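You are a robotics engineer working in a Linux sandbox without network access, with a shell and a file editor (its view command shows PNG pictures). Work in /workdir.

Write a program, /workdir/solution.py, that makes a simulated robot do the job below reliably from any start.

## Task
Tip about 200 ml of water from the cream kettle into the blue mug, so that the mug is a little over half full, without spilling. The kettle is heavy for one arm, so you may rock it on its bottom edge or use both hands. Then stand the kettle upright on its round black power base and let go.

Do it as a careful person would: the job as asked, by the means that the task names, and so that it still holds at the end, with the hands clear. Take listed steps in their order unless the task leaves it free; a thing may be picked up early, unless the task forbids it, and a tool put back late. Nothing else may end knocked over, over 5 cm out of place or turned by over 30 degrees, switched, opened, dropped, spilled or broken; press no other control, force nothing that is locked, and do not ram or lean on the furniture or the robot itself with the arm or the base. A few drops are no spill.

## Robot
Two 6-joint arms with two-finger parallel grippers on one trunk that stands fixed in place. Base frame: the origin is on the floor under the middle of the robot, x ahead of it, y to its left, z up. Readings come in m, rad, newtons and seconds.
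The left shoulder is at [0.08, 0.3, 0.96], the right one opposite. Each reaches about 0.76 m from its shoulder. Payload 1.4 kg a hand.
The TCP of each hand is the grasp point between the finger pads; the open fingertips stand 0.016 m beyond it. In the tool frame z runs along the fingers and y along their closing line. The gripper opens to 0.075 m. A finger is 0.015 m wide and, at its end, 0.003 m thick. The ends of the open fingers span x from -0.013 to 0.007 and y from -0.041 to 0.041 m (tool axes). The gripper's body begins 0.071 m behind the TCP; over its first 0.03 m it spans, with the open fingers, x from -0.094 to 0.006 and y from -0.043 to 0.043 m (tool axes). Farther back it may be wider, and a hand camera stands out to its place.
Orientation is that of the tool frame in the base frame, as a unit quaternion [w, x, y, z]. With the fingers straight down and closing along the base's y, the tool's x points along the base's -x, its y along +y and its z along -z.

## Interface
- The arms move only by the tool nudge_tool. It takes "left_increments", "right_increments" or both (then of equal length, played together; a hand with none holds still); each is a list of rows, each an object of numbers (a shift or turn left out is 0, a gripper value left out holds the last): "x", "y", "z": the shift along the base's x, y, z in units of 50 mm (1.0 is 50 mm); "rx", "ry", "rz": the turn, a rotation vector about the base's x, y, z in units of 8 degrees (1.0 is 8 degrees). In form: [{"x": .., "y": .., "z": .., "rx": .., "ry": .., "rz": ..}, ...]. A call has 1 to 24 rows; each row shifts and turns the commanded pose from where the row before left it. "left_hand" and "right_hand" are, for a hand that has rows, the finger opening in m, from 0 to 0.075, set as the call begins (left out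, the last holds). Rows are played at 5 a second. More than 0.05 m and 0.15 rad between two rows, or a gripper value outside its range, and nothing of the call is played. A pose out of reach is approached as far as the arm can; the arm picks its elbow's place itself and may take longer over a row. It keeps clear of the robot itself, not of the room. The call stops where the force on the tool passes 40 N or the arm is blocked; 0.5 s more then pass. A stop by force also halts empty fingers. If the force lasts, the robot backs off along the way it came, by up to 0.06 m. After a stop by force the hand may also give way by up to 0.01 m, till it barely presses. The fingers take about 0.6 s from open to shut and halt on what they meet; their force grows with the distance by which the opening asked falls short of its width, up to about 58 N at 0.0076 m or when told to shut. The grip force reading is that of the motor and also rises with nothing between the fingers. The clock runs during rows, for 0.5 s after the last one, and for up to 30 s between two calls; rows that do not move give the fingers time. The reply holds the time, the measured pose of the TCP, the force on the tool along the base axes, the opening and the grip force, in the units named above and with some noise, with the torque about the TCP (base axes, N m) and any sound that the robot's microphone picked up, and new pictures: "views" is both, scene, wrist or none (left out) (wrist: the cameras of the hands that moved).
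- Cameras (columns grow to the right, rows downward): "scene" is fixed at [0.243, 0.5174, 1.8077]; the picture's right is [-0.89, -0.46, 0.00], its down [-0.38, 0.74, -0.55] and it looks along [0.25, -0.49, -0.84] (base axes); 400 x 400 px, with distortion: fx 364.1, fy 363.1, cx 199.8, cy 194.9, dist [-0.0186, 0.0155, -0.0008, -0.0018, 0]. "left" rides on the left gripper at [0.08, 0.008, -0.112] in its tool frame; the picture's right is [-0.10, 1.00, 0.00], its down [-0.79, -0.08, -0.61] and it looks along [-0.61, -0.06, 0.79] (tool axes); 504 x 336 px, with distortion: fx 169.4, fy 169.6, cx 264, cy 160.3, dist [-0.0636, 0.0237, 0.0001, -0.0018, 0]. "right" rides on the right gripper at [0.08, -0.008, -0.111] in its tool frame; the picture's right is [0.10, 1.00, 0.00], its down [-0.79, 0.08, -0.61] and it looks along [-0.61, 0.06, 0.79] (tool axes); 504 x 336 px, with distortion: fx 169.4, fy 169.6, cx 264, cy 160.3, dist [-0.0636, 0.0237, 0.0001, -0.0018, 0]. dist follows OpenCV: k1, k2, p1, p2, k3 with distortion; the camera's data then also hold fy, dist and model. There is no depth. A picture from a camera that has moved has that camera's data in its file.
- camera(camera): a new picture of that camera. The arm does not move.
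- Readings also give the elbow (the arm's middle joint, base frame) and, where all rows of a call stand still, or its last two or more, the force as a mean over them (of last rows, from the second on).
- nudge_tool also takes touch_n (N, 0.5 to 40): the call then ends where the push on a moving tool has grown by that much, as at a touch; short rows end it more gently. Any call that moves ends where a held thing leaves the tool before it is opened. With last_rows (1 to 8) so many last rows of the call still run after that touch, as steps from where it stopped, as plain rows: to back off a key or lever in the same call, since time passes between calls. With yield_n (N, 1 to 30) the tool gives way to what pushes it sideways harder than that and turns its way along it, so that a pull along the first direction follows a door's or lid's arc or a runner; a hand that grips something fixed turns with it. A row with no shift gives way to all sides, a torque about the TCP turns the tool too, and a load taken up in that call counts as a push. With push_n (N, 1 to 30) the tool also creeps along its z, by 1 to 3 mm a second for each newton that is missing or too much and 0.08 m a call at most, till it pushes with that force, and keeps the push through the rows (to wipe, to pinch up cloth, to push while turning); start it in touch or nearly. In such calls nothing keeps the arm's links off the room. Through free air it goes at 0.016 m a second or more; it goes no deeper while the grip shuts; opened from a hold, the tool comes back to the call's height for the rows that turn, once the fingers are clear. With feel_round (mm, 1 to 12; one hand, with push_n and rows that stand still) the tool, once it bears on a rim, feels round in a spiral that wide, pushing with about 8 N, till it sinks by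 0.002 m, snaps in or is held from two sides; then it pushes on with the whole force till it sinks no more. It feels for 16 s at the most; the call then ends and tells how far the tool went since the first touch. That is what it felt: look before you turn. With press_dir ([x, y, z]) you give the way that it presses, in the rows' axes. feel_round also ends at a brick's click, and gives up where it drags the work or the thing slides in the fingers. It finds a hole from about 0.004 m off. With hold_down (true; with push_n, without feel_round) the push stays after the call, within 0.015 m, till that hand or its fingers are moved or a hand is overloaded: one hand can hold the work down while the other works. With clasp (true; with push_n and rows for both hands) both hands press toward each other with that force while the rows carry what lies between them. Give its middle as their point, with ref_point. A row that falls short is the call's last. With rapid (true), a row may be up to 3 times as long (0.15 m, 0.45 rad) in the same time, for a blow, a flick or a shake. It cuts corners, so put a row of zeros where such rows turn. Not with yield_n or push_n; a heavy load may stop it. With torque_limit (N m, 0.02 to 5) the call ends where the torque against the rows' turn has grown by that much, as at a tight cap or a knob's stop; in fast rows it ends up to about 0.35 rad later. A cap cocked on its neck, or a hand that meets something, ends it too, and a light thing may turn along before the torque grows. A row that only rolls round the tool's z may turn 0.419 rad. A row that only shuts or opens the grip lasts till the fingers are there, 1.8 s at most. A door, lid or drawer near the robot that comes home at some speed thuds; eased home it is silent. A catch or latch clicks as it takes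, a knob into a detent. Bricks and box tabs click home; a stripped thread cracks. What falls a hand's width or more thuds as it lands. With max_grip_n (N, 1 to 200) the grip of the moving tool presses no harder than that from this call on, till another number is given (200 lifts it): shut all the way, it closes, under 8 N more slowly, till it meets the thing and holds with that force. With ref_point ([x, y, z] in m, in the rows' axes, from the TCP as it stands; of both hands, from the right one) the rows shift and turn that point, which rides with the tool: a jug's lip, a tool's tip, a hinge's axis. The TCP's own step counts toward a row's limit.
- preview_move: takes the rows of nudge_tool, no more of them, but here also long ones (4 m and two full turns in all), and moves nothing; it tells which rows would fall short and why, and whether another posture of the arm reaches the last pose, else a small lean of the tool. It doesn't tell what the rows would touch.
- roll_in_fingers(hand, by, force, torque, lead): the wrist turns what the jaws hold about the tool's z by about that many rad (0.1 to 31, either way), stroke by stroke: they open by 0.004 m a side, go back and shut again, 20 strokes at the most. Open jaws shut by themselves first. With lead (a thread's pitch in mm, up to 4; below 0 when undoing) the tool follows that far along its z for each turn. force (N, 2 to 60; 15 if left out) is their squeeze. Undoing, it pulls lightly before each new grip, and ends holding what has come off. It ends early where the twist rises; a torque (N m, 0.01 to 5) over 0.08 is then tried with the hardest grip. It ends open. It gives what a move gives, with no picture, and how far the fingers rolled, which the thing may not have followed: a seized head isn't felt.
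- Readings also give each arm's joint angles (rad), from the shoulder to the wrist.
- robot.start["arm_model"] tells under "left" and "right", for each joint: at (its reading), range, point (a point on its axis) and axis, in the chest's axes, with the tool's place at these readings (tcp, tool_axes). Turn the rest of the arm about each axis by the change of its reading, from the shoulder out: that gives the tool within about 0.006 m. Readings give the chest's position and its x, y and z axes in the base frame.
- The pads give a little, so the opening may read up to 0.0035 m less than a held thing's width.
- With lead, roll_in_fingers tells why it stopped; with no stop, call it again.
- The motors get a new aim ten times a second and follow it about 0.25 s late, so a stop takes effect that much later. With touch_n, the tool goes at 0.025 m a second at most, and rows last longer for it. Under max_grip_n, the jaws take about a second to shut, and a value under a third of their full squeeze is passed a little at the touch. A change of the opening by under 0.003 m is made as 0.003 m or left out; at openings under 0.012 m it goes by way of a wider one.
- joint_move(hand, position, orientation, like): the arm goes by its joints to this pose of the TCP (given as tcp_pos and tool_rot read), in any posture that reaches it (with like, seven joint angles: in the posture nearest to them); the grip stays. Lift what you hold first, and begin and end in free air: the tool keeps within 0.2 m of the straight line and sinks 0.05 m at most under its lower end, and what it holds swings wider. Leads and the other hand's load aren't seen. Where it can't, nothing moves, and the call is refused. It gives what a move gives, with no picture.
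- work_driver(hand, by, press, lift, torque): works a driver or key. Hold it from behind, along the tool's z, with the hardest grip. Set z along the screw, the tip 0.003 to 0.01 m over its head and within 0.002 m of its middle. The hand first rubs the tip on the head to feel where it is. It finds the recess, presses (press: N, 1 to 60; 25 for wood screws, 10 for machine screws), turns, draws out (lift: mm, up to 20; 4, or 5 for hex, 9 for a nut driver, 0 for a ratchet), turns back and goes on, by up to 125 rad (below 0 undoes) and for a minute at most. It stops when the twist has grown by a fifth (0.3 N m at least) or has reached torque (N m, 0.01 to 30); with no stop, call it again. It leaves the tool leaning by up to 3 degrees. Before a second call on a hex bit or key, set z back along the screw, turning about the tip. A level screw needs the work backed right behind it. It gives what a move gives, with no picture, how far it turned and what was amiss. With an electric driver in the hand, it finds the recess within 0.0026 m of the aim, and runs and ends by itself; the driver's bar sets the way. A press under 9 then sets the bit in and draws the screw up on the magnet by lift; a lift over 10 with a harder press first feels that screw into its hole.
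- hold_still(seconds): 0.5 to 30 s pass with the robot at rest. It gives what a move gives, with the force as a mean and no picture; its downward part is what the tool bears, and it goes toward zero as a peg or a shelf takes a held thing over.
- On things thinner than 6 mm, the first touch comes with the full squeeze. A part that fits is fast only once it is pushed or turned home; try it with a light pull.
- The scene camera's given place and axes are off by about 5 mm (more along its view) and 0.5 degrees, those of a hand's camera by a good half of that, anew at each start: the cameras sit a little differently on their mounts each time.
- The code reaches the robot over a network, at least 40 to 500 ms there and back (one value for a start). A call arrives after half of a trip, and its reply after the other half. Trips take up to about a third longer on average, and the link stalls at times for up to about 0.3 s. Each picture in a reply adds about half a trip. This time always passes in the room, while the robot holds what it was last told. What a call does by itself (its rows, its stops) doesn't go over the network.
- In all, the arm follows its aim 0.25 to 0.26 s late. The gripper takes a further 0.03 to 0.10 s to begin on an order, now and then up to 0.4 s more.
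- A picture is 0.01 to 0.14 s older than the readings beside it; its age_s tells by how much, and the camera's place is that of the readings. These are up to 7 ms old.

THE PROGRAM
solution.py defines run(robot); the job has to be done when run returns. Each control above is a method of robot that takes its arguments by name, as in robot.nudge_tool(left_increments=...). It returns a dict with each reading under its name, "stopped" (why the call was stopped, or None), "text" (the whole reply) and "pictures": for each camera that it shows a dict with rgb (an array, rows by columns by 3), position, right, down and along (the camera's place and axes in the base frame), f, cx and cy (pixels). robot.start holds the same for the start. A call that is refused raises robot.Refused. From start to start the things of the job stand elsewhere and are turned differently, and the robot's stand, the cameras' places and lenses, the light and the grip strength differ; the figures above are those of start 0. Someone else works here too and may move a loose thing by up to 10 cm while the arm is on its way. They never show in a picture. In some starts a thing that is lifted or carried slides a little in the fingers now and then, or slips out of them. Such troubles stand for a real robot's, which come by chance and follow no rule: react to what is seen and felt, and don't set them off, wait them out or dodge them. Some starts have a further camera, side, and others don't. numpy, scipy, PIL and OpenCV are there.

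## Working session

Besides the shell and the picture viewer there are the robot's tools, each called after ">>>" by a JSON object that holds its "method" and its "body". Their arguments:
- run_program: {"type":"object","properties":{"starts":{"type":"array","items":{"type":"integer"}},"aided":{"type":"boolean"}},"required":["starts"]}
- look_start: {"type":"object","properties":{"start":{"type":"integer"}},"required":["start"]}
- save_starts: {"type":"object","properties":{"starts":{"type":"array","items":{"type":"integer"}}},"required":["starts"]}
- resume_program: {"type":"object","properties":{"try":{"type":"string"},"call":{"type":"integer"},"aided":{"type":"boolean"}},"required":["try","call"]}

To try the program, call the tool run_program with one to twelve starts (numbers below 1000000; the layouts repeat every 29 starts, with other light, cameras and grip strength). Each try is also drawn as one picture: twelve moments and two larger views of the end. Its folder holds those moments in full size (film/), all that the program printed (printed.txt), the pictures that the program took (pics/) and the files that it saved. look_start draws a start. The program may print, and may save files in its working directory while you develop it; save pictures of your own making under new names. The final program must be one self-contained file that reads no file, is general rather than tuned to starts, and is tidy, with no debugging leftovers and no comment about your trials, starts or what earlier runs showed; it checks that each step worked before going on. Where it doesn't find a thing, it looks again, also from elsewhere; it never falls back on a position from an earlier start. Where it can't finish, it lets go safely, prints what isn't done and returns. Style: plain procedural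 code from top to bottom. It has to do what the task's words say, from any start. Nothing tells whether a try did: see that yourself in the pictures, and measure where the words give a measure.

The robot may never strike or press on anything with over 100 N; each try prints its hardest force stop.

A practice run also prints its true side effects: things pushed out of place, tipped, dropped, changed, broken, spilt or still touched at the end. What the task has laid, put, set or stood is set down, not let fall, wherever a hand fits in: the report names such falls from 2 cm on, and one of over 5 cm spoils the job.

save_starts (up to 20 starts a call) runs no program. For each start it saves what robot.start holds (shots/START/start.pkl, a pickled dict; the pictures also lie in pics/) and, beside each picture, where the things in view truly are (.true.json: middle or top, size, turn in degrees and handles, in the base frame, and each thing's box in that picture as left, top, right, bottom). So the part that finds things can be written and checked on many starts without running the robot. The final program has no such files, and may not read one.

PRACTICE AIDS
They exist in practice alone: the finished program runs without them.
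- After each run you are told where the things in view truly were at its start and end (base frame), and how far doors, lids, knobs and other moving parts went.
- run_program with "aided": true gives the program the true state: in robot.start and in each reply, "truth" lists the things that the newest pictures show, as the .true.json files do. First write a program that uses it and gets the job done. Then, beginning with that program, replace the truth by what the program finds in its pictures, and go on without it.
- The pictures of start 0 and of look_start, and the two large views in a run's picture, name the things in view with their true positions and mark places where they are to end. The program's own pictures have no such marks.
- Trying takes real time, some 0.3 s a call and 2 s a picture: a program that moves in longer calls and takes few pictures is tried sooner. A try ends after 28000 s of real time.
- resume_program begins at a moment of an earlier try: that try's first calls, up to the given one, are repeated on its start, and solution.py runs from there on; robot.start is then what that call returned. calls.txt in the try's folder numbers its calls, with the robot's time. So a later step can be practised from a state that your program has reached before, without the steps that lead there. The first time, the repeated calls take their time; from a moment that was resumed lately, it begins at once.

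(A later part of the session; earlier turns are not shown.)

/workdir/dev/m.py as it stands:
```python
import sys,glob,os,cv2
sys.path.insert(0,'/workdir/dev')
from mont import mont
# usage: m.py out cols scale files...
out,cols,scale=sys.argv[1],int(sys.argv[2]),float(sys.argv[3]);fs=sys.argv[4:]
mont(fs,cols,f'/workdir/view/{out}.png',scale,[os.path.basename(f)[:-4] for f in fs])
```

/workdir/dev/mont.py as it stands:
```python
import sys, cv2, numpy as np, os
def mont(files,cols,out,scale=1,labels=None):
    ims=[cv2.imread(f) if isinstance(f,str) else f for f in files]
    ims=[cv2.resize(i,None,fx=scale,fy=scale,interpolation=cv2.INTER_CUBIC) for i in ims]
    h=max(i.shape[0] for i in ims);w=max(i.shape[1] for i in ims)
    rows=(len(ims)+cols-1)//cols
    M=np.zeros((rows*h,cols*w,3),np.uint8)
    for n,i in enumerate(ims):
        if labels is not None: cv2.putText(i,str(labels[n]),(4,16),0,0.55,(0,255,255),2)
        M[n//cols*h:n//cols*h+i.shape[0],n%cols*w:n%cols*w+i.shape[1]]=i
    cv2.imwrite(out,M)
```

>>> {"method": "run_program", "body": {"starts": [220,221,222,223,224,225,226,227,228,248]}}

```text
start 220: the program ran to its end; ended at 331 s after 197 calls; force stops 0; side effects: none; picture: runs/077_start220/film.png
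truly, at the start (base frame, m): kettle middle [0.76, -0.063, 0.974], turned -90.0 degrees; mug middle [0.447, -0.028, 0.907], turned 145.0 degrees; kettle base middle [0.76, -0.032, 0.871], turned -90.0 degrees; ukulele a string middle [0.394, -0.377, 0.929], slid to -0.0 (shut 0.0, open 0.003); ukulele e string middle [0.405, -0.377, 0.929], slid to -0.0 (shut 0.0, open 0.003); ukulele a peg middle [0.362, -0.577, 0.898], turned to 0.0 degrees (shut -180.0, open 180.0); ukulele c string middle [0.417, -0.378, 0.929], slid to -0.0 (shut 0.0, open 0.003); ukulele g string middle [0.428, -0.378, 0.929], slid to -0.0 (shut 0.0, open 0.003); ukulele e peg middle [0.36, -0.613, 0.898], turned to 0.0 degrees (shut -180.0, open 180.0); ukulele g peg middle [0.446, -0.58, 0.898], turned to -0.0 degrees (shut -180.0, open 180.0); ukulele c peg middle [0.445, -0.616, 0.898], turned to -0.0 degrees (shut -180.0, open 180.0); ukulele middle [0.41, -0.391, 0.894], turned 178.0 degrees; foam windscreen middle [0.54, -0.58, 0.889]; hand microphone middle [0.39, -0.779, 0.884], turned 95.0 degrees; bench tuner power key middle [0.564, -0.346, 0.882], slid to -0.0 (shut 0.0, open 0.002); bench tuner middle [0.56, -0.3, 0.87], turned -90.0 degrees
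truly, at the end (base frame, m): kettle middle [0.74, -0.051, 0.974], turned -152.0 degrees; mug middle [0.447, -0.028, 0.907], turned 145.0 degrees; kettle base middle [0.764, -0.034, 0.871], turned -89.0 degrees; ukulele a string middle [0.394, -0.377, 0.929], slid to -0.0 (shut 0.0, open 0.003); ukulele e string middle [0.405, -0.377, 0.929], slid to -0.0 (shut 0.0, open 0.003); ukulele c string middle [0.417, -0.378, 0.929], slid to -0.0 (shut 0.0, open 0.003); ukulele g string middle [0.428, -0.378, 0.929], slid to -0.0 (shut 0.0, open 0.003); ukulele a peg middle [0.362, -0.577, 0.898], turned to 0.0 degrees (shut -180.0, open 180.0); ukulele e peg middle [0.36, -0.613, 0.898], turned to 0.0 degrees (shut -180.0, open 180.0); ukulele g peg middle [0.446, -0.58, 0.898], turned to -0.0 degrees (shut -180.0, open 180.0); ukulele c peg middle [0.445, -0.616, 0.898], turned to -0.0 degrees (shut -180.0, open 180.0); ukulele middle [0.41, -0.391, 0.894], turned 178.0 degrees; foam windscreen middle [0.54, -0.58, 0.889]; bench tuner power key middle [0.564, -0.346, 0.882], slid to -0.0 (shut 0.0, open 0.002); hand microphone middle [0.39, -0.779, 0.884], turned 95.0 degrees; bench tuner middle [0.56, -0.3, 0.87], turned -90.0 degrees
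truly, parts that move: ukulele a string slides from 0 (shut) to 3 (open) mm: -0 at the start, -0 to -0 on the way, -0 at the end; ukulele e string slides from 0 (shut) to 3 (open) mm: -0 at the start, -0 to -0 on the way, -0 at the end; ukulele a peg turns from -180 (shut) to 180 (open) degrees: 0 at the start, 0 to 0 on the way, 0 at the end; ukulele c string slides from 0 (shut) to 3 (open) mm: -0 at the start, -0 to -0 on the way, -0 at the end; ukulele g string slides from 0 (shut) to 3 (open) mm: -0 at the start, -0 to -0 on the way, -0 at the end; ukulele e peg turns from -180 (shut) to 180 (open) degrees: 0 at the start, 0 to 0 on the way, 0 at the end; ukulele g peg turns from -180 (shut) to 180 (open) degrees: -0 at the start, -0 to -0 on the way, -0 at the end; ukulele c peg turns from -180 (shut) to 180 (open) degrees: -0 at the start, -0 to -0 on the way, -0 at the end
The left arm stopped in row 22 (left hand): the arm was blocked; the commanded pose is now th
Done: the kettle is on its base, and the water is seen to stand 60 mm high in the mug.

start 221: the program ran to its end; ended at 416 s after 211 calls; force stops 0; side effects: none; picture: runs/077_start221/film.png
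truly, at the start (base frame, m): kettle middle [0.76, 0.037, 0.974], turned -90.0 degrees; mug middle [0.397, 0.14, 0.907], turned 167.0 degrees; kettle base middle [0.76, 0.068, 0.871], turned -90.0 degrees; ukulele g string middle [0.428, -0.278, 0.929], slid to -0.0 (shut 0.0, open 0.003); bench tuner power key middle [0.564, -0.246, 0.882], slid to -0.0 (shut 0.0, open 0.002); ukulele c string middle [0.417, -0.278, 0.929], slid to -0.0 (shut 0.0, open 0.003); ukulele e string middle [0.405, -0.277, 0.929], slid to -0.0 (shut 0.0, open 0.003); ukulele a string middle [0.394, -0.277, 0.929], slid to -0.0 (shut 0.0, open 0.003); bench tuner middle [0.56, -0.2, 0.87], turned -90.0 degrees; metronome tempo knob middle [0.622, -0.21, 0.896], turned to 135.0 degrees (shut 0.0, open 270.0); ukulele middle [0.41, -0.291, 0.894], turned 178.0 degrees; foam windscreen middle [0.54, -0.48, 0.889]; ukulele g peg middle [0.446, -0.48, 0.898], turned to -0.0 degrees (shut -180.0, open 180.0); metronome run knob middle [0.622, -0.15, 0.896], turned to 0.0 degrees (shut 0.0, open 90.0); metronome rod middle [0.641, -0.18, 0.99], turned to -0.0 degrees (shut -30.0, open 30.0); parts scale middle [0.71, -0.36, 0.871], turned -90.0 degrees
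truly, at the end (base frame, m): kettle middle [0.735, 0.049, 0.974], turned -141.0 degrees; mug middle [0.397, 0.14, 0.907], turned 167.0 degrees; kettle base middle [0.76, 0.068, 0.871], turned -90.0 degrees; ukulele a peg middle [0.362, -0.477, 0.898], turned to 0.0 degrees (shut -180.0, open 180.0); ukulele e peg middle [0.36, -0.513, 0.898], turned to 0.0 degrees (shut -180.0, open 180.0); ukulele g peg middle [0.446, -0.48, 0.898], turned to -0.0 degrees (shut -180.0, open 180.0); ukulele a string middle [0.394, -0.277, 0.929], slid to -0.0 (shut 0.0, open 0.003); ukulele e string middle [0.405, -0.277, 0.929], slid to -0.0 (shut 0.0, open 0.003); ukulele c string middle [0.417, -0.278, 0.929], slid to -0.0 (shut 0.0, open 0.003); ukulele g string middle [0.428, -0.278, 0.929], slid to -0.0 (shut 0.0, open 0.003); hand microphone middle [0.39, -0.679, 0.884], turned 95.0 degrees; foam windscreen middle [0.54, -0.48, 0.889]; hand microphone middle [0.49, -0.669, 0.884], turned 88.0 degrees; ukulele middle [0.41, -0.291, 0.894], turned 178.0 degrees; bench tuner power key middle [0.564, -0.246, 0.882], slid to -0.0 (shut 0.0, open 0.002)
truly, parts that move: ukulele g string slides from 0 (shut) to 3 (open) mm: -0 at the start, -0 to -0 on the way, -0 at the end; bench tuner power key slides from 0 (shut) to 2 (open) mm: -0 at the start, -0 to -0 on the way, -0 at the end; ukulele c string slides from 0 (shut) to 3 (open) mm: -0 at the start, -0 to -0 on the way, -0 at the end; ukulele e string slides from 0 (shut) to 3 (open) mm: -0 at the start, -0 to -0 on the way, -0 at the end; ukulele a string slides from 0 (shut) to 3 (open) mm: -0 at the start, -0 to -0 on the way, -0 at the end; metronome tempo knob turns from 0 (shut) to 270 (open) degrees: 135 at the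 start, 135 to 135 on the way, 135 at the end; ukulele g peg turns from -180 (shut) to 180 (open) degrees: -0 at the start, -0 to -0 on the way, -0 at the end; metronome run knob turns from 0 (shut) to 90 (open) degrees: 0 at the start, 0 to 0 on the way, 0 at the end
Done: the kettle is on its base, and the water is seen to stand 57 mm high in the mug.

start 222: the program ran to its end; ended at 439 s after 252 calls; force stops 0; side effects: none; picture: runs/077_start222/film.png
truly, at the start (base frame, m): kettle middle [0.794, 0.068, 0.974], turned -45.0 degrees; mug middle [0.517, -0.146, 0.907], turned 70.0 degrees; kettle base middle [0.772, 0.091, 0.871], turned -45.0 degrees; ukulele middle [0.779, -0.41, 0.894], turned -137.0 degrees; cleaning sponge middle [0.587, -0.007, 0.875]; plug middle [0.511, 0.61, 0.886], turned -45.0 degrees; tap head middle [0.585, 0.514, 1.009], turned to 0.0 degrees (shut 0.0, open 85.0); ukulele a string middle [0.757, -0.412, 0.929], slid to -0.0 (shut 0.0, open 0.003); ukulele e string middle [0.765, -0.404, 0.929], slid to -0.0 (shut 0.0, open 0.003); ukulele c string middle [0.774, -0.397, 0.929], slid to -0.0 (shut 0.0, open 0.003); ukulele g string middle [0.782, -0.389, 0.929], slid to -0.0 (shut 0.0, open 0.003); picks drawer middle [0.748, -0.242, 0.66], slid to 0.0 (shut 0.0, open 0.35); bench tuner middle [0.82, -0.24, 0.87], turned -45.0 degrees; kettle switch middle [0.743, -0.017, 0.898], turned to 0.0 degrees (shut 0.0, open 14.0)
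truly, at the end (base frame, m): kettle middle [0.751, 0.075, 0.974], turned -140.0 degrees; mug middle [0.517, -0.146, 0.907], turned 70.0 degrees; kettle base middle [0.774, 0.09, 0.871], turned -45.0 degrees; tap head middle [0.585, 0.514, 1.009], turned to 0.0 degrees (shut 0.0, open 85.0); plug middle [0.511, 0.61, 0.886], turned -45.0 degrees
truly, parts that move: tap head turns from 0 (shut) to 85 (open) degrees: 0 at the start, 0 to 0 on the way, 0 at the end; ukulele a string slides from 0 (shut) to 3 (open) mm: -0 at the start, -0 to -0 on the way, -0 at the end; ukulele e string slides from 0 (shut) to 3 (open) mm: -0 at the start, -0 to -0 on the way, -0 at the end; ukulele c string slides from 0 (shut) to 3 (open) mm: -0 at the start, -0 to -0 on the way, -0 at the end; ukulele g string slides from 0 (shut) to 3 (open) mm: -0 at the start, -0 to -0 on the way, -0 at the end; picks drawer slides from 0 (shut) to 350 (open) mm: 0 at the start, 0 to 0 on the way, 0 at the end; kettle switch turns from 0 (shut) to 14 (open) degrees: 0 at the start, 0 to 0 on the way, 0 at the end; room light switch rocker turns from -7 (shut) to 7 (open) degrees: 7 at the start, 7 to 7 on the way, 7 at the end
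Done: the kettle is on its base, and the water is seen to stand 58 mm high in the mug.

start 223: the program ran to its end; ended at 410 s after 212 calls; force stops 0; side effects: none; picture: runs/077_start223/film.png
truly, at the start (base frame, m): kettle middle [0.76, -0.013, 0.974], turned -90.0 degrees; mug middle [0.427, 0.097, 0.907], turned -140.0 degrees; kettle base middle [0.76, 0.018, 0.871], turned -90.0 degrees; bench tuner power key middle [0.564, -0.296, 0.882], slid to -0.0 (shut 0.0, open 0.002); ukulele g string middle [0.428, -0.328, 0.929], slid to -0.0 (shut 0.0, open 0.003); bench tuner middle [0.56, -0.25, 0.87], turned -90.0 degrees; ukulele c string middle [0.417, -0.328, 0.929], slid to -0.0 (shut 0.0, open 0.003); ukulele e string middle [0.405, -0.327, 0.929], slid to -0.0 (shut 0.0, open 0.003); ukulele a string middle [0.394, -0.327, 0.929], slid to -0.0 (shut 0.0, open 0.003); ukulele middle [0.41, -0.341, 0.894], turned 178.0 degrees; metronome tempo knob middle [0.622, -0.26, 0.896], turned to 135.0 degrees (shut 0.0, open 270.0); metronome run knob middle [0.622, -0.2, 0.896], turned to 0.0 degrees (shut 0.0, open 90.0); metronome rod middle [0.641, -0.23, 0.99], turned to -0.0 degrees (shut -30.0, open 30.0); parts scale tare key middle [0.64, -0.455, 0.884], slid to -0.0 (shut 0.0, open 0.002); metronome middle [0.678, -0.23, 0.965], turned -90.0 degrees; foam windscreen middle [0.54, -0.53, 0.889]
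truly, at the end (base frame, m): kettle middle [0.738, 0.001, 0.974], turned -143.0 degrees; mug middle [0.427, 0.097, 0.907], turned -140.0 degrees; kettle base middle [0.76, 0.018, 0.871], turned -90.0 degrees; ukulele a peg middle [0.362, -0.527, 0.898], turned to 0.0 degrees (shut -180.0, open 180.0); ukulele e peg middle [0.36, -0.563, 0.898], turned to 0.0 degrees (shut -180.0, open 180.0); ukulele a string middle [0.394, -0.327, 0.929], slid to -0.0 (shut 0.0, open 0.003); ukulele e string middle [0.405, -0.327, 0.929], slid to -0.0 (shut 0.0, open 0.003); ukulele c string middle [0.417, -0.328, 0.929], slid to -0.0 (shut 0.0, open 0.003); ukulele g string middle [0.428, -0.328, 0.929], slid to -0.0 (shut 0.0, open 0.003); ukulele g peg middle [0.446, -0.53, 0.898], turned to -0.0 degrees (shut -180.0, open 180.0); foam windscreen middle [0.54, -0.53, 0.889]; ukulele middle [0.41, -0.341, 0.894], turned 178.0 degrees; hand microphone middle [0.39, -0.729, 0.884], turned 95.0 degrees; hand microphone middle [0.49, -0.719, 0.884], turned 88.0 degrees; bench tuner power key middle [0.564, -0.296, 0.882], slid to -0.0 (shut 0.0, open 0.002); bench tuner middle [0.56, -0.25, 0.87], turned -90.0 degrees
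truly, parts that move: bench tuner power key slides from 0 (shut) to 2 (open) mm: -0 at the start, -0 to -0 on the way, -0 at the end; ukulele g string slides from 0 (shut) to 3 (open) mm: -0 at the start, -0 to -0 on the way, -0 at the end; ukulele c string slides from 0 (shut) to 3 (open) mm: -0 at the start, -0 to -0 on the way, -0 at the end; ukulele e string slides from 0 (shut) to 3 (open) mm: -0 at the start, -0 to -0 on the way, -0 at the end; ukulele a string slides from 0 (shut) to 3 (open) mm: -0 at the start, -0 to -0 on the way, -0 at the end; metronome tempo knob turns from 0 (shut) to 270 (open) degrees: 135 at the start, 135 to 135 on the way, 135 at the end; metronome run knob turns from 0 (shut) to 90 (open) degrees: 0 at the start, 0 to 0 on the way, 0 at the end; metronome rod turns from -30 (shut) to 30 (open) degrees: -0 at the start, -0 to -0 on the way, -0 at the end
Done: the kettle is on its base, and the water is seen to stand 62 mm high in the mug.

start 224: the program ran to its end; ended at 492 s after 216 calls; force stops 0; side effects: none; picture: runs/077_start224/film.png
truly, at the start (base frame, m): kettle middle [0.76, -0.063, 0.974], turned -90.0 degrees; mug middle [0.422, -0.005, 0.907], turned 83.0 degrees; kettle base middle [0.76, -0.032, 0.871], turned -90.0 degrees; ukulele a string middle [0.394, -0.377, 0.929], slid to -0.0 (shut 0.0, open 0.003); ukulele e string middle [0.405, -0.377, 0.929], slid to -0.0 (shut 0.0, open 0.003); ukulele c string middle [0.417, -0.378, 0.929], slid to -0.0 (shut 0.0, open 0.003); ukulele g string middle [0.428, -0.378, 0.929], slid to -0.0 (shut 0.0, open 0.003); ukulele e peg middle [0.36, -0.613, 0.898], turned to 0.0 degrees (shut -180.0, open 180.0); ukulele g peg middle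 [0.446, -0.58, 0.898], turned to -0.0 degrees (shut -180.0, open 180.0); ukulele c peg middle [0.445, -0.616, 0.898], turned to -0.0 degrees (shut -180.0, open 180.0); ukulele middle [0.41, -0.391, 0.894], turned 178.0 degrees; foam windscreen middle [0.54, -0.58, 0.889]; hand microphone middle [0.39, -0.779, 0.884], turned 95.0 degrees; bench tuner power key middle [0.564, -0.346, 0.882], slid to -0.0 (shut 0.0, open 0.002); bench tuner middle [0.56, -0.3, 0.87], turned -90.0 degrees; cleaning sponge middle [0.56, 0.03, 0.875]
truly, at the end (base frame, m): kettle middle [0.739, -0.055, 0.974], turned -146.0 degrees; mug middle [0.422, -0.005, 0.907], turned 83.0 degrees; kettle base middle [0.762, -0.034, 0.871], turned -91.0 degrees; ukulele a string middle [0.394, -0.377, 0.929], slid to -0.0 (shut 0.0, open 0.003); ukulele e string middle [0.405, -0.377, 0.929], slid to -0.0 (shut 0.0, open 0.003); ukulele c string middle [0.417, -0.378, 0.929], slid to -0.0 (shut 0.0, open 0.003); ukulele g string middle [0.428, -0.378, 0.929], slid to -0.0 (shut 0.0, open 0.003); ukulele a peg middle [0.362, -0.577, 0.898], turned to 0.0 degrees (shut -180.0, open 180.0); ukulele e peg middle [0.36, -0.613, 0.898], turned to 0.0 degrees (shut -180.0, open 180.0); ukulele g peg middle [0.446, -0.58, 0.898], turned to -0.0 degrees (shut -180.0, open 180.0); ukulele c peg middle [0.445, -0.616, 0.898], turned to -0.0 degrees (shut -180.0, open 180.0); ukulele middle [0.41, -0.391, 0.894], turned 178.0 degrees; foam windscreen middle [0.54, -0.58, 0.889]; bench tuner power key middle [0.564, -0.346, 0.882], slid to -0.0 (shut 0.0, open 0.002); hand microphone middle [0.39, -0.779, 0.884], turned 95.0 degrees; bench tuner middle [0.56, -0.3, 0.87], turned -90.0 degrees
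truly, parts that move: ukulele a string slides from 0 (shut) to 3 (open) mm: -0 at the start, -0 to -0 on the way, -0 at the end; ukulele e string slides from 0 (shut) to 3 (open) mm: -0 at the start, -0 to -0 on the way, -0 at the end; ukulele c string slides from 0 (shut) to 3 (open) mm: -0 at the start, -0 to -0 on the way, -0 at the end; ukulele g string slides from 0 (shut) to 3 (open) mm: -0 at the start, -0 to -0 on the way, -0 at the end; ukulele e peg turns from -180 (shut) to 180 (open) degrees: 0 at the start, 0 to 0 on the way, 0 at the end; ukulele g peg turns from -180 (shut) to 180 (open) degrees: -0 at the start, -0 to -0 on the way, -0 at the end; ukulele c peg turns from -180 (shut) to 180 (open) degrees: -0 at the start, -0 to -0 on the way, -0 at the end; bench tuner power key slides from 0 (shut) to 2 (open) mm: -0 at the start, -0 to -0 on the way, -0 at the end
The left arm stopped in row 13 (left hand): the arm was blocked; the commanded pose is now th
Done: the kettle is on its base, and the water is seen to stand 64 mm high in the mug.

start 225: the program ran to its end; ended at 482 s after 258 calls; force stops 0; side effects: none; picture: runs/077_start225/film.png
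truly, at the start (base frame, m): kettle middle [0.794, 0.068, 0.974], turned -45.0 degrees; mug middle [0.445, -0.14, 0.907], turned 153.0 degrees; kettle base middle [0.772, 0.091, 0.871], turned -45.0 degrees; ukulele middle [0.779, -0.41, 0.894], turned -137.0 degrees; cleaning sponge middle [0.587, -0.007, 0.875]; plug middle [0.511, 0.61, 0.886], turned -45.0 degrees; tap head middle [0.585, 0.514, 1.009], turned to 0.0 degrees (shut 0.0, open 85.0); ukulele a string middle [0.757, -0.412, 0.929], slid to -0.0 (shut 0.0, open 0.003); ukulele e string middle [0.765, -0.404, 0.929], slid to -0.0 (shut 0.0, open 0.003); ukulele c string middle [0.774, -0.397, 0.929], slid to -0.0 (shut 0.0, open 0.003); ukulele g string middle [0.782, -0.389, 0.929], slid to -0.0 (shut 0.0, open 0.003); picks drawer middle [0.748, -0.242, 0.66], slid to 0.0 (shut 0.0, open 0.35); bench tuner middle [0.82, -0.24, 0.87], turned -45.0 degrees; kettle switch middle [0.743, -0.017, 0.898], turned to 0.0 degrees (shut 0.0, open 14.0)
truly, at the end (base frame, m): kettle middle [0.748, 0.074, 0.974], turned -138.0 degrees; mug middle [0.445, -0.14, 0.907], turned 153.0 degrees; kettle base middle [0.773, 0.09, 0.871], turned -45.0 degrees; tap head middle [0.585, 0.514, 1.009], turned to 0.0 degrees (shut 0.0, open 85.0); room light switch rocker middle [0.414, 0.768, 1.243], turned to 7.0 degrees (shut -7.0, open 7.0); plug middle [0.511, 0.61, 0.886], turned -45.0 degrees
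truly, parts that move: tap head turns from 0 (shut) to 85 (open) degrees: 0 at the start, 0 to 0 on the way, 0 at the end; ukulele a string slides from 0 (shut) to 3 (open) mm: -0 at the start, -0 to -0 on the way, -0 at the end; ukulele e string slides from 0 (shut) to 3 (open) mm: -0 at the start, -0 to -0 on the way, -0 at the end; ukulele c string slides from 0 (shut) to 3 (open) mm: -0 at the start, -0 to -0 on the way, -0 at the end; ukulele g string slides from 0 (shut) to 3 (open) mm: -0 at the start, -0 to -0 on the way, -0 at the end; picks drawer slides from 0 (shut) to 350 (open) mm: 0 at the start, 0 to 0 on the way, 0 at the end; kettle switch turns from 0 (shut) to 14 (open) degrees: 0 at the start, 0 to 0 on the way, 0 at the end; room light switch rocker turns from -7 (shut) to 7 (open) degrees: 7 at the start, 7 to 7 on the way, 7 at the end
Done: the kettle is on its base, and the water is seen to stand 61 mm high in the mug.

start 226: the program ran to its end; ended at 349 s after 207 calls; force stops 0; side effects: none; picture: runs/077_start226/film.png
truly, at the start (base frame, m): kettle middle [0.76, -0.063, 0.974], turned -90.0 degrees; mug middle [0.434, -0.008, 0.907], turned -174.0 degrees; kettle base middle [0.76, -0.032, 0.871], turned -90.0 degrees; ukulele a string middle [0.394, -0.377, 0.929], slid to -0.0 (shut 0.0, open 0.003); ukulele e string middle [0.405, -0.377, 0.929], slid to -0.0 (shut 0.0, open 0.003); ukulele a peg middle [0.362, -0.577, 0.898], turned to 0.0 degrees (shut -180.0, open 180.0); ukulele c string middle [0.417, -0.378, 0.929], slid to -0.0 (shut 0.0, open 0.003); ukulele g string middle [0.428, -0.378, 0.929], slid to -0.0 (shut 0.0, open 0.003); ukulele e peg middle [0.36, -0.613, 0.898], turned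 to 0.0 degrees (shut -180.0, open 180.0); ukulele middle [0.41, -0.391, 0.894], turned 178.0 degrees; foam windscreen middle [0.54, -0.58, 0.889]; hand microphone middle [0.39, -0.779, 0.884], turned 95.0 degrees; bench tuner power key middle [0.564, -0.346, 0.882], slid to -0.0 (shut 0.0, open 0.002); bench tuner middle [0.56, -0.3, 0.87], turned -90.0 degrees; cleaning sponge middle [0.56, 0.03, 0.875]; hand microphone middle [0.49, -0.769, 0.884], turned 88.0 degrees
truly, at the end (base frame, m): kettle middle [0.735, -0.045, 0.974], turned -149.0 degrees; mug middle [0.434, -0.008, 0.907], turned -174.0 degrees; kettle base middle [0.761, -0.034, 0.871], turned -90.0 degrees; ukulele a string middle [0.394, -0.377, 0.929], slid to -0.0 (shut 0.0, open 0.003); ukulele e string middle [0.405, -0.377, 0.929], slid to -0.0 (shut 0.0, open 0.003); ukulele c string middle [0.417, -0.378, 0.929], slid to -0.0 (shut 0.0, open 0.003); ukulele g string middle [0.428, -0.378, 0.929], slid to -0.0 (shut 0.0, open 0.003); ukulele a peg middle [0.362, -0.577, 0.898], turned to 0.0 degrees (shut -180.0, open 180.0); ukulele e peg middle [0.36, -0.613, 0.898], turned to 0.0 degrees (shut -180.0, open 180.0); ukulele middle [0.41, -0.391, 0.894], turned 178.0 degrees; foam windscreen middle [0.54, -0.58, 0.889]; bench tuner power key middle [0.564, -0.346, 0.882], slid to -0.0 (shut 0.0, open 0.002); hand microphone middle [0.39, -0.779, 0.884], turned 95.0 degrees; bench tuner middle [0.56, -0.3, 0.87], turned -90.0 degrees; metronome rod middle [0.641, -0.28, 0.99], turned to -0.0 degrees (shut -30.0, open 30.0); metronome tempo knob middle [0.622, -0.31, 0.896], turned to 135.0 degrees (shut 0.0, open 270.0)
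truly, parts that move: ukulele a string slides from 0 (shut) to 3 (open) mm: -0 at the start, -0 to -0 on the way, -0 at the end; ukulele e string slides from 0 (shut) to 3 (open) mm: -0 at the start, -0 to -0 on the way, -0 at the end; ukulele a peg turns from -180 (shut) to 180 (open) degrees: 0 at the start, 0 to 0 on the way, 0 at the end; ukulele c string slides from 0 (shut) to 3 (open) mm: -0 at the start, -0 to -0 on the way, -0 at the end; ukulele g string slides from 0 (shut) to 3 (open) mm: -0 at the start, -0 to -0 on the way, -0 at the end; ukulele e peg turns from -180 (shut) to 180 (open) degrees: 0 at the start, 0 to 0 on the way, 0 at the end; bench tuner power key slides from 0 (shut) to 2 (open) mm: -0 at the start, -0 to -0 on the way, -0 at the end; metronome tempo knob turns from 0 (shut) to 270 (open) degrees: 135 at the start, 135 to 135 on the way, 135 at the end
Done: the kettle is on its base, and the water is seen to stand 66 mm high in the mug.

start 227: the program ran to its end; ended at 486 s after 243 calls; force stops 0; side effects: none; picture: runs/077_start227/film.png
truly, at the start (base frame, m): kettle middle [0.794, 0.068, 0.974], turned -45.0 degrees; mug middle [0.551, -0.118, 0.907], turned 131.0 degrees; kettle base middle [0.772, 0.091, 0.871], turned -45.0 degrees; ukulele middle [0.779, -0.41, 0.894], turned -137.0 degrees; cleaning sponge middle [0.587, -0.007, 0.875]; plug middle [0.511, 0.61, 0.886], turned -45.0 degrees; tap head middle [0.585, 0.514, 1.009], turned to 0.0 degrees (shut 0.0, open 85.0); ukulele a string middle [0.757, -0.412, 0.929], slid to -0.0 (shut 0.0, open 0.003); ukulele e string middle [0.765, -0.404, 0.929], slid to -0.0 (shut 0.0, open 0.003); ukulele c string middle [0.774, -0.397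, 0.929], slid to -0.0 (shut 0.0, open 0.003); ukulele g string middle [0.782, -0.389, 0.929], slid to -0.0 (shut 0.0, open 0.003); picks drawer middle [0.748, -0.242, 0.66], slid to 0.0 (shut 0.0, open 0.35); bench tuner middle [0.82, -0.24, 0.87], turned -45.0 degrees; kettle switch middle [0.743, -0.017, 0.898], turned to 0.0 degrees (shut 0.0, open 14.0)
truly, at the end (base frame, m): kettle middle [0.753, 0.071, 0.974], turned -141.0 degrees; mug middle [0.551, -0.118, 0.907], turned 131.0 degrees; kettle base middle [0.773, 0.09, 0.871], turned -45.0 degrees; tap head middle [0.585, 0.514, 1.009], turned to 0.0 degrees (shut 0.0, open 85.0); room light switch rocker middle [0.414, 0.768, 1.243], turned to 7.0 degrees (shut -7.0, open 7.0)
truly, parts that move: tap head turns from 0 (shut) to 85 (open) degrees: 0 at the start, 0 to 0 on the way, 0 at the end; ukulele a string slides from 0 (shut) to 3 (open) mm: -0 at the start, -0 to -0 on the way, -0 at the end; ukulele e string slides from 0 (shut) to 3 (open) mm: -0 at the start, -0 to -0 on the way, -0 at the end; ukulele c string slides from 0 (shut) to 3 (open) mm: -0 at the start, -0 to -0 on the way, -0 at the end; ukulele g string slides from 0 (shut) to 3 (open) mm: -0 at the start, -0 to -0 on the way, -0 at the end; picks drawer slides from 0 (shut) to 350 (open) mm: 0 at the start, 0 to 0 on the way, 0 at the end; kettle switch turns from 0 (shut) to 14 (open) degrees: 0 at the start, 0 to 0 on the way, 0 at the end; room light switch rocker turns from -7 (shut) to 7 (open) degrees: 7 at the start, 7 to 7 on the way, 7 at the end
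Done: the kettle is on its base, and the water is seen to stand 62 mm high in the mug.

start 228: the program ran to its end; ended at 339 s after 213 calls; force stops 0; side effects: none; picture: runs/077_start228/film.png
truly, at the start (base frame, m): kettle middle [0.794, 0.068, 0.974], turned -45.0 degrees; mug middle [0.509, -0.102, 0.907], turned -97.0 degrees; kettle base middle [0.772, 0.091, 0.871], turned -45.0 degrees; ukulele middle [0.779, -0.41, 0.894], turned -137.0 degrees; cleaning sponge middle [0.587, -0.007, 0.875]; plug middle [0.511, 0.61, 0.886], turned -45.0 degrees; tap head middle [0.585, 0.514, 1.009], turned to 0.0 degrees (shut 0.0, open 85.0); ukulele a string middle [0.757, -0.412, 0.929], slid to -0.0 (shut 0.0, open 0.003); ukulele e string middle [0.765, -0.404, 0.929], slid to -0.0 (shut 0.0, open 0.003); ukulele c string middle [0.774, -0.397, 0.929], slid to -0.0 (shut 0.0, open 0.003); ukulele g string middle [0.782, -0.389, 0.929], slid to -0.0 (shut 0.0, open 0.003); picks drawer middle [0.748, -0.242, 0.66], slid to 0.0 (shut 0.0, open 0.35); bench tuner middle [0.82, -0.24, 0.87], turned -45.0 degrees; kettle switch middle [0.743, -0.017, 0.898], turned to 0.0 degrees (shut 0.0, open 14.0)
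truly, at the end (base frame, m): kettle middle [0.753, 0.07, 0.974], turned -140.0 degrees; mug middle [0.509, -0.102, 0.907], turned -97.0 degrees; kettle base middle [0.773, 0.091, 0.871], turned -45.0 degrees; tap head middle [0.585, 0.514, 1.009], turned to 0.0 degrees (shut 0.0, open 85.0); plug middle [0.511, 0.61, 0.886], turned -45.0 degrees; room light switch rocker middle [0.414, 0.768, 1.243], turned to 7.0 degrees (shut -7.0, open 7.0)
truly, parts that move: tap head turns from 0 (shut) to 85 (open) degrees: 0 at the start, 0 to 0 on the way, 0 at the end; ukulele a string slides from 0 (shut) to 3 (open) mm: -0 at the start, -0 to -0 on the way, -0 at the end; ukulele e string slides from 0 (shut) to 3 (open) mm: -0 at the start, -0 to -0 on the way, -0 at the end; ukulele c string slides from 0 (shut) to 3 (open) mm: -0 at the start, -0 to -0 on the way, -0 at the end; ukulele g string slides from 0 (shut) to 3 (open) mm: -0 at the start, -0 to -0 on the way, -0 at the end; picks drawer slides from 0 (shut) to 350 (open) mm: 0 at the start, 0 to 0 on the way, 0 at the end; kettle switch turns from 0 (shut) to 14 (open) degrees: 0 at the start, 0 to 0 on the way, 0 at the end; room light switch rocker turns from -7 (shut) to 7 (open) degrees: 7 at the start, 7 to 7 on the way, 7 at the end
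Done: the kettle is on its base, and the water is seen to stand 64 mm high in the mug.

start 248: the program ran to its end; ended at 478 s after 237 calls; force stops 0; side effects: none; picture: runs/077_start248/film.png
truly, at the start (base frame, m): kettle middle [0.794, 0.068, 0.974], turned -45.0 degrees; mug middle [0.499, -0.136, 0.907], turned -122.0 degrees; kettle base middle [0.772, 0.091, 0.871], turned -45.0 degrees; ukulele middle [0.779, -0.41, 0.894], turned -137.0 degrees; cleaning sponge middle [0.587, -0.007, 0.875]; plug middle [0.511, 0.61, 0.886], turned -45.0 degrees; tap head middle [0.585, 0.514, 1.009], turned to 0.0 degrees (shut 0.0, open 85.0); ukulele a string middle [0.757, -0.412, 0.929], slid to -0.0 (shut 0.0, open 0.003); ukulele e string middle [0.765, -0.404, 0.929], slid to -0.0 (shut 0.0, open 0.003); ukulele c string middle [0.774, -0.397, 0.929], slid to -0.0 (shut 0.0, open 0.003); ukulele g string middle [0.782, -0.389, 0.929], slid to -0.0 (shut 0.0, open 0.003); picks drawer middle [0.748, -0.242, 0.66], slid to 0.0 (shut 0.0, open 0.35); bench tuner middle [0.82, -0.24, 0.87], turned -45.0 degrees; kettle switch middle [0.743, -0.017, 0.898], turned to 0.0 degrees (shut 0.0, open 14.0)
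truly, at the end (base frame, m): kettle middle [0.753, 0.07, 0.974], turned -141.0 degrees; mug middle [0.499, -0.136, 0.907], turned -122.0 degrees; kettle base middle [0.773, 0.09, 0.871], turned -45.0 degrees; tap head middle [0.585, 0.514, 1.009], turned to 0.0 degrees (shut 0.0, open 85.0); room light switch rocker middle [0.414, 0.768, 1.243], turned to 7.0 degrees (shut -7.0, open 7.0); plug middle [0.511, 0.61, 0.886], turned -45.0 degrees
truly, parts that move: tap head turns from 0 (shut) to 85 (open) degrees: 0 at the start, 0 to 0 on the way, 0 at the end; ukulele a string slides from 0 (shut) to 3 (open) mm: -0 at the start, -0 to -0 on the way, -0 at the end; ukulele e string slides from 0 (shut) to 3 (open) mm: -0 at the start, -0 to -0 on the way, -0 at the end; ukulele c string slides from 0 (shut) to 3 (open) mm: -0 at the start, -0 to -0 on the way, -0 at the end; ukulele g string slides from 0 (shut) to 3 (open) mm: -0 at the start, -0 to -0 on the way, -0 at the end; picks drawer slides from 0 (shut) to 350 (open) mm: 0 at the start, 0 to 0 on the way, 0 at the end; kettle switch turns from 0 (shut) to 14 (open) degrees: 0 at the start, 0 to 0 on the way, 0 at the end; room light switch rocker turns from -7 (shut) to 7 (open) degrees: 7 at the start, 7 to 7 on the way, 7 at the end
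Done: the kettle is on its base, and the water is seen to stand 62 mm high in the mug.
```

```bash
cd /workdir && cat dev/level.py | head -60 && python dev/level.py 077 && ls runs | tail -25
```

```text
# level.py RUN [starts]: the mug after the pour, and its far inner wall unrolled with a mm scale
import sys,glob,json,os,re,warnings
warnings.simplefilter('ignore')
exec(open('/workdir/solution.py').read())
def load(f):
    p=json.load(open(f[:-4]+'.json')); p['rgb']=cv2.imread(f)[...,::-1].copy(); cam=f.split('_')[-1][:-4]
    p={k:np.array(v,float) if k in('position','right','down','along') else v for k,v in p.items()}
    rgb=cv2.GaussianBlur(p['rgb'].astype(np.float32),(0,0),0.7); light=cv2.GaussianBlur(rgb.mean(2),(0,0),12)+30
    p['layers']=np.dstack([rgb.mean(2)/light,(rgb[...,0]-rgb[...,2])/light,np.ones(light.shape)]).astype(np.float32)
    p['camera'],p['joints']=cam,None
    return p
tiles=[]
runs=sorted(glob.glob(f'/workdir/runs/{sys.argv[1]}_start*'))
if sys.argv[2:]: runs=[r for r in runs if r.split('start')[-1] in sys.argv[2:]]
for run in runs:
    fs=sorted(glob.glob(run+'/pics/*.png')); num=lambda f:int(os.path.basename(f).split('_')[0]); cam=lambda f:f.split('_')[-1][:-4]
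    trip=[fs[i:i+3] for i in range(len(fs)-2) if cam(fs[i]) in('left','right') and cam(fs[i])==cam(fs[i+1])==cam(fs[i+2]) and num(fs[i+2])-num(fs[i])==2]
    if not trip: print(run,'no level pictures'); continue
    state.update(errors=np.zeros(48),doubt=np.diag(np.tile(np.r_[np.zeros(6),np.full(3,3*DEG),.012,.012,.012],4)**2))
    last=[f for f in fs if cam(f)=='scene'][-1]
    mug=search(load(last),standing_mug,mug_likeness)
    if mug is None: mug=search(load([f for f in fs if cam(f)=='scene'][1]),standing_mug,mug_likeness)
    pics=[load(f) for f in trip[-1]]; p=pics[0]
    m=fit([p],standing_mug,mug,[.002,.002,.1],50,12)
    if m is None: print(run,'no fit'); m=mug
    rgb=np.mean([q['rgb'] for q in pics],0).astype(np.float32); c=true_camera(p,state['errors']); foot=np.r_[m[:2],BENCH]; eye=c['position']-foot
    hs=np.arange(0.1,0.0199,-0.00025); ang=np.linspace(-70,70,220)*DEG+bearing(-eye)
    pts=0.035*np.c_[np.cos(ang),np.sin(ang),0*ang][None]+hs[:,None,None]*UP
    uv=project(c,foot+pts).astype(np.float32); w=cv2.remap(rgb,uv[...,0],uv[...,1],cv2.INTER_CUBIC)
    lo,hi=np.percentile(w[40:220,50:170],[1,99]); w=np.clip((w-lo)/(hi-lo)*190+35,0,255).astype(np.uint8)[...,::-1].copy()
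    w=cv2.copyMakeBorder(w,0,0,36,0,cv2.BORDER_CONSTANT)
    for h in range(30,100,5):
        y=int((100-h)*4); cv2.line(w,(26 if h%10==0 else 31,y),(40,y),(0,255,255),1)
        if h%10==0: cv2.putText(w,str(h),(2,y+5),0,0.5,(0,255,255),1)
    u=project(c,np.r_[m[:2],0.945]+ring(0.06,0,8)); mid=u.mean(0); r=int(np.abs(u-mid).max())
    cr=cv2.getRectSubPix(rgb,(2*r,2*r),tuple(map(float,mid))); cr=np.clip(cr*210/np.percentile(cr,99),0,255).astype(np.uint8)[...,::-1]
    cr=cv2.resize(cr,(256,190+66),interpolation=cv2.INTER_CUBIC)
    said=re.findall(r'(seen|reckoned) to stand (\d+)',open(run+'/printed.txt').read())
    cv2.putText(cr,run.split('start')[-1],(4,16),0,0.6,(0,255,255),2); print(run[-12:],said)
    tiles.append(np.vstack([cr,w]))
while len(tiles)%5: tiles.append(0*tiles[0])
cv2.imwrite('/workdir/view/a.png',np.vstack([np.hstack(tiles[i:i+5]) for i in range(0,len(tiles),5)]))
077_start220 [('seen', '60')]
077_start221 [('seen', '57')]
077_start222 [('seen', '58')]
077_start223 [('seen', '62')]
077_start224 [('seen', '64')]
077_start225 [('seen', '61')]
077_start226 [('seen', '66')]
077_start227 [('seen', '62')]
077_start228 [('seen', '64')]
077_start248 [('seen', '62')]
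073_start206
073_start207
073_start208
073_start209
074_start210
074_start211
074_start212
074_start213
074_start214
074_start215
074_start216
074_start217
074_start218
074_start219
076_start219
077_start220
077_start221
077_start222
077_start223
077_start224
077_start225
077_start226
077_start227
077_start228
077_start248
```

View /workdir/view/a.png

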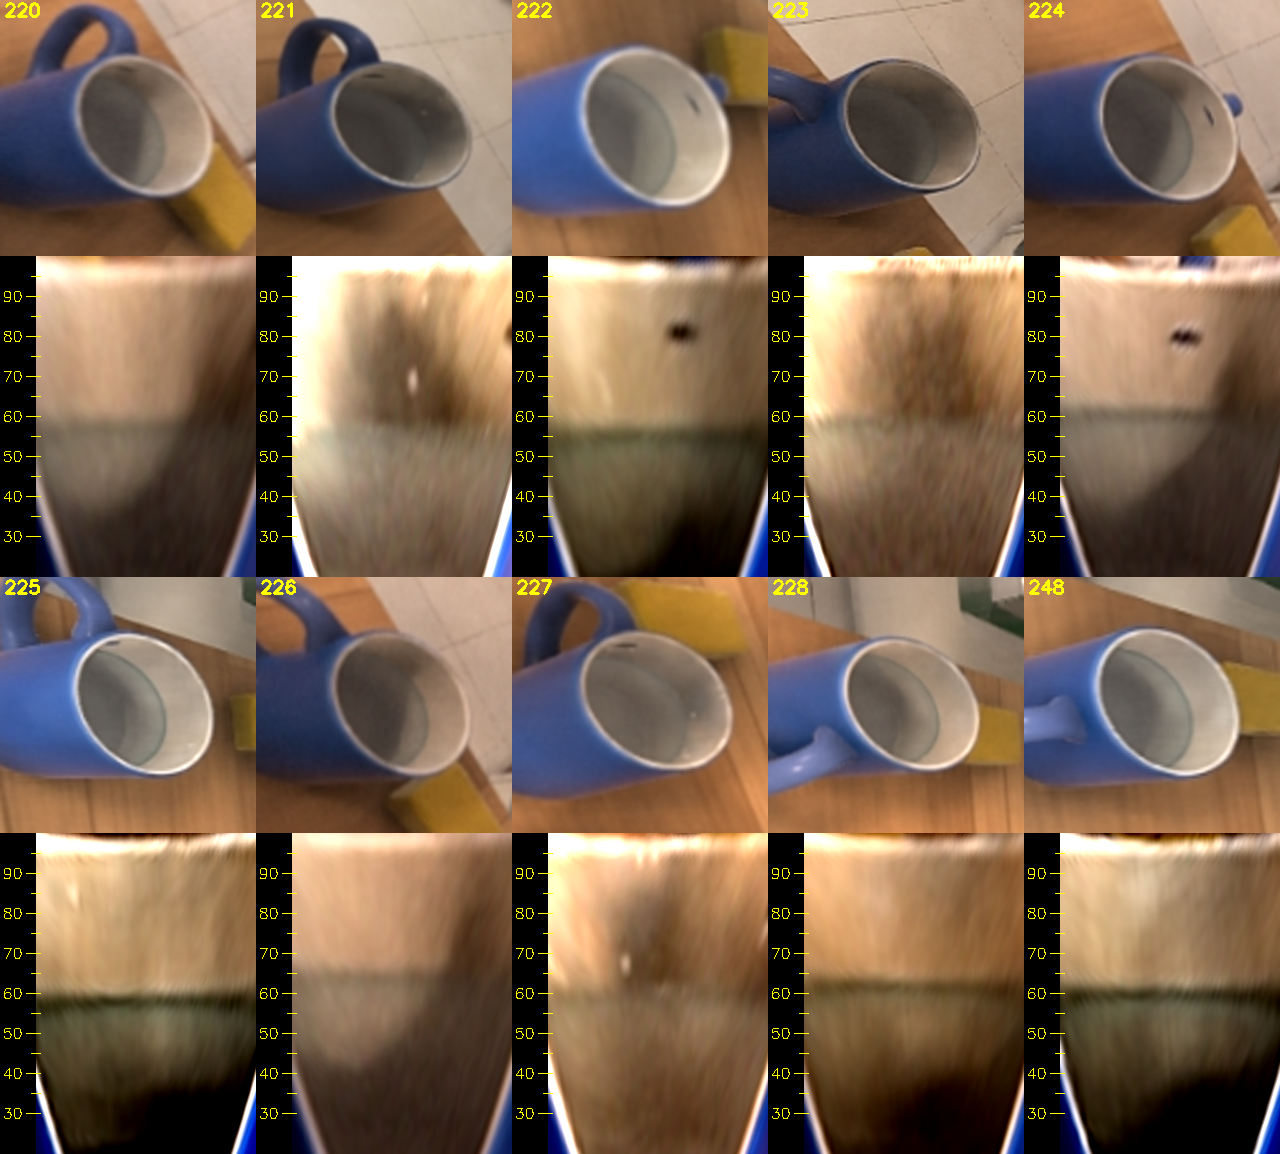

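```bash
cd /workdir && ls runs/077_start220 runs/077_start220/film && fs=""; for s in 220 221 222 223 224 225 226 227 228 248; do f=$(ls runs/077_start$s/pics/*scene.png | tail -1); fs="$fs $f"; done; python dev/m.py a 5 0.8 $fs; for s in 220 221 222 223 224 225 226 227 228 248; do echo "== $s"; tail -4 runs/077_start$s/printed.txt; done; md5sum solution.py; cp solution.py /tmp/sol_before.py; python dev/final.py; cmp solution.py /tmp/sol_before.py && echo same
```

```text
runs/077_start220:
calls.txt
film
film.png
pics
printed.txt
solution.py

runs/077_start220/film:
00_0s.png
01_37s.png
02_65s.png
03_99s.png
04_135s.png
05_183s.png
06_233s.png
07_247s.png
08_252s.png
09_259s.png
10_294s.png
11_331s.png
== 220
The left arm stopped in row 22 (left hand): the arm was blocked; the commanded pose is now th
Done: the kettle is on its base, and the water is seen to stand 60 mm high in the mug.
== 221
Done: the kettle is on its base, and the water is seen to stand 57 mm high in the mug.
== 222
Done: the kettle is on its base, and the water is seen to stand 58 mm high in the mug.
== 223
Done: the kettle is on its base, and the water is seen to stand 62 mm high in the mug.
== 224
The left arm stopped in row 13 (left hand): the arm was blocked; the commanded pose is now th
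Done: the kettle is on its base, and the water is seen to stand 64 mm high in the mug.
== 225
Done: the kettle is on its base, and the water is seen to stand 61 mm high in the mug.
== 226
Done: the kettle is on its base, and the water is seen to stand 66 mm high in the mug.
== 227
Done: the kettle is on its base, and the water is seen to stand 62 mm high in the mug.
== 228
Done: the kettle is on its base, and the water is seen to stand 64 mm high in the mug.
== 248
Done: the kettle is on its base, and the water is seen to stand 62 mm high in the mug.
56edf1ba60389552d597fb255374bd75  solution.py
unused top-level: []
mug_outline unused {'z'} unknown set()
see_fingers unused {'eye'} unknown set()
1443 lines; longest 140 ; over 140: 0
same
```

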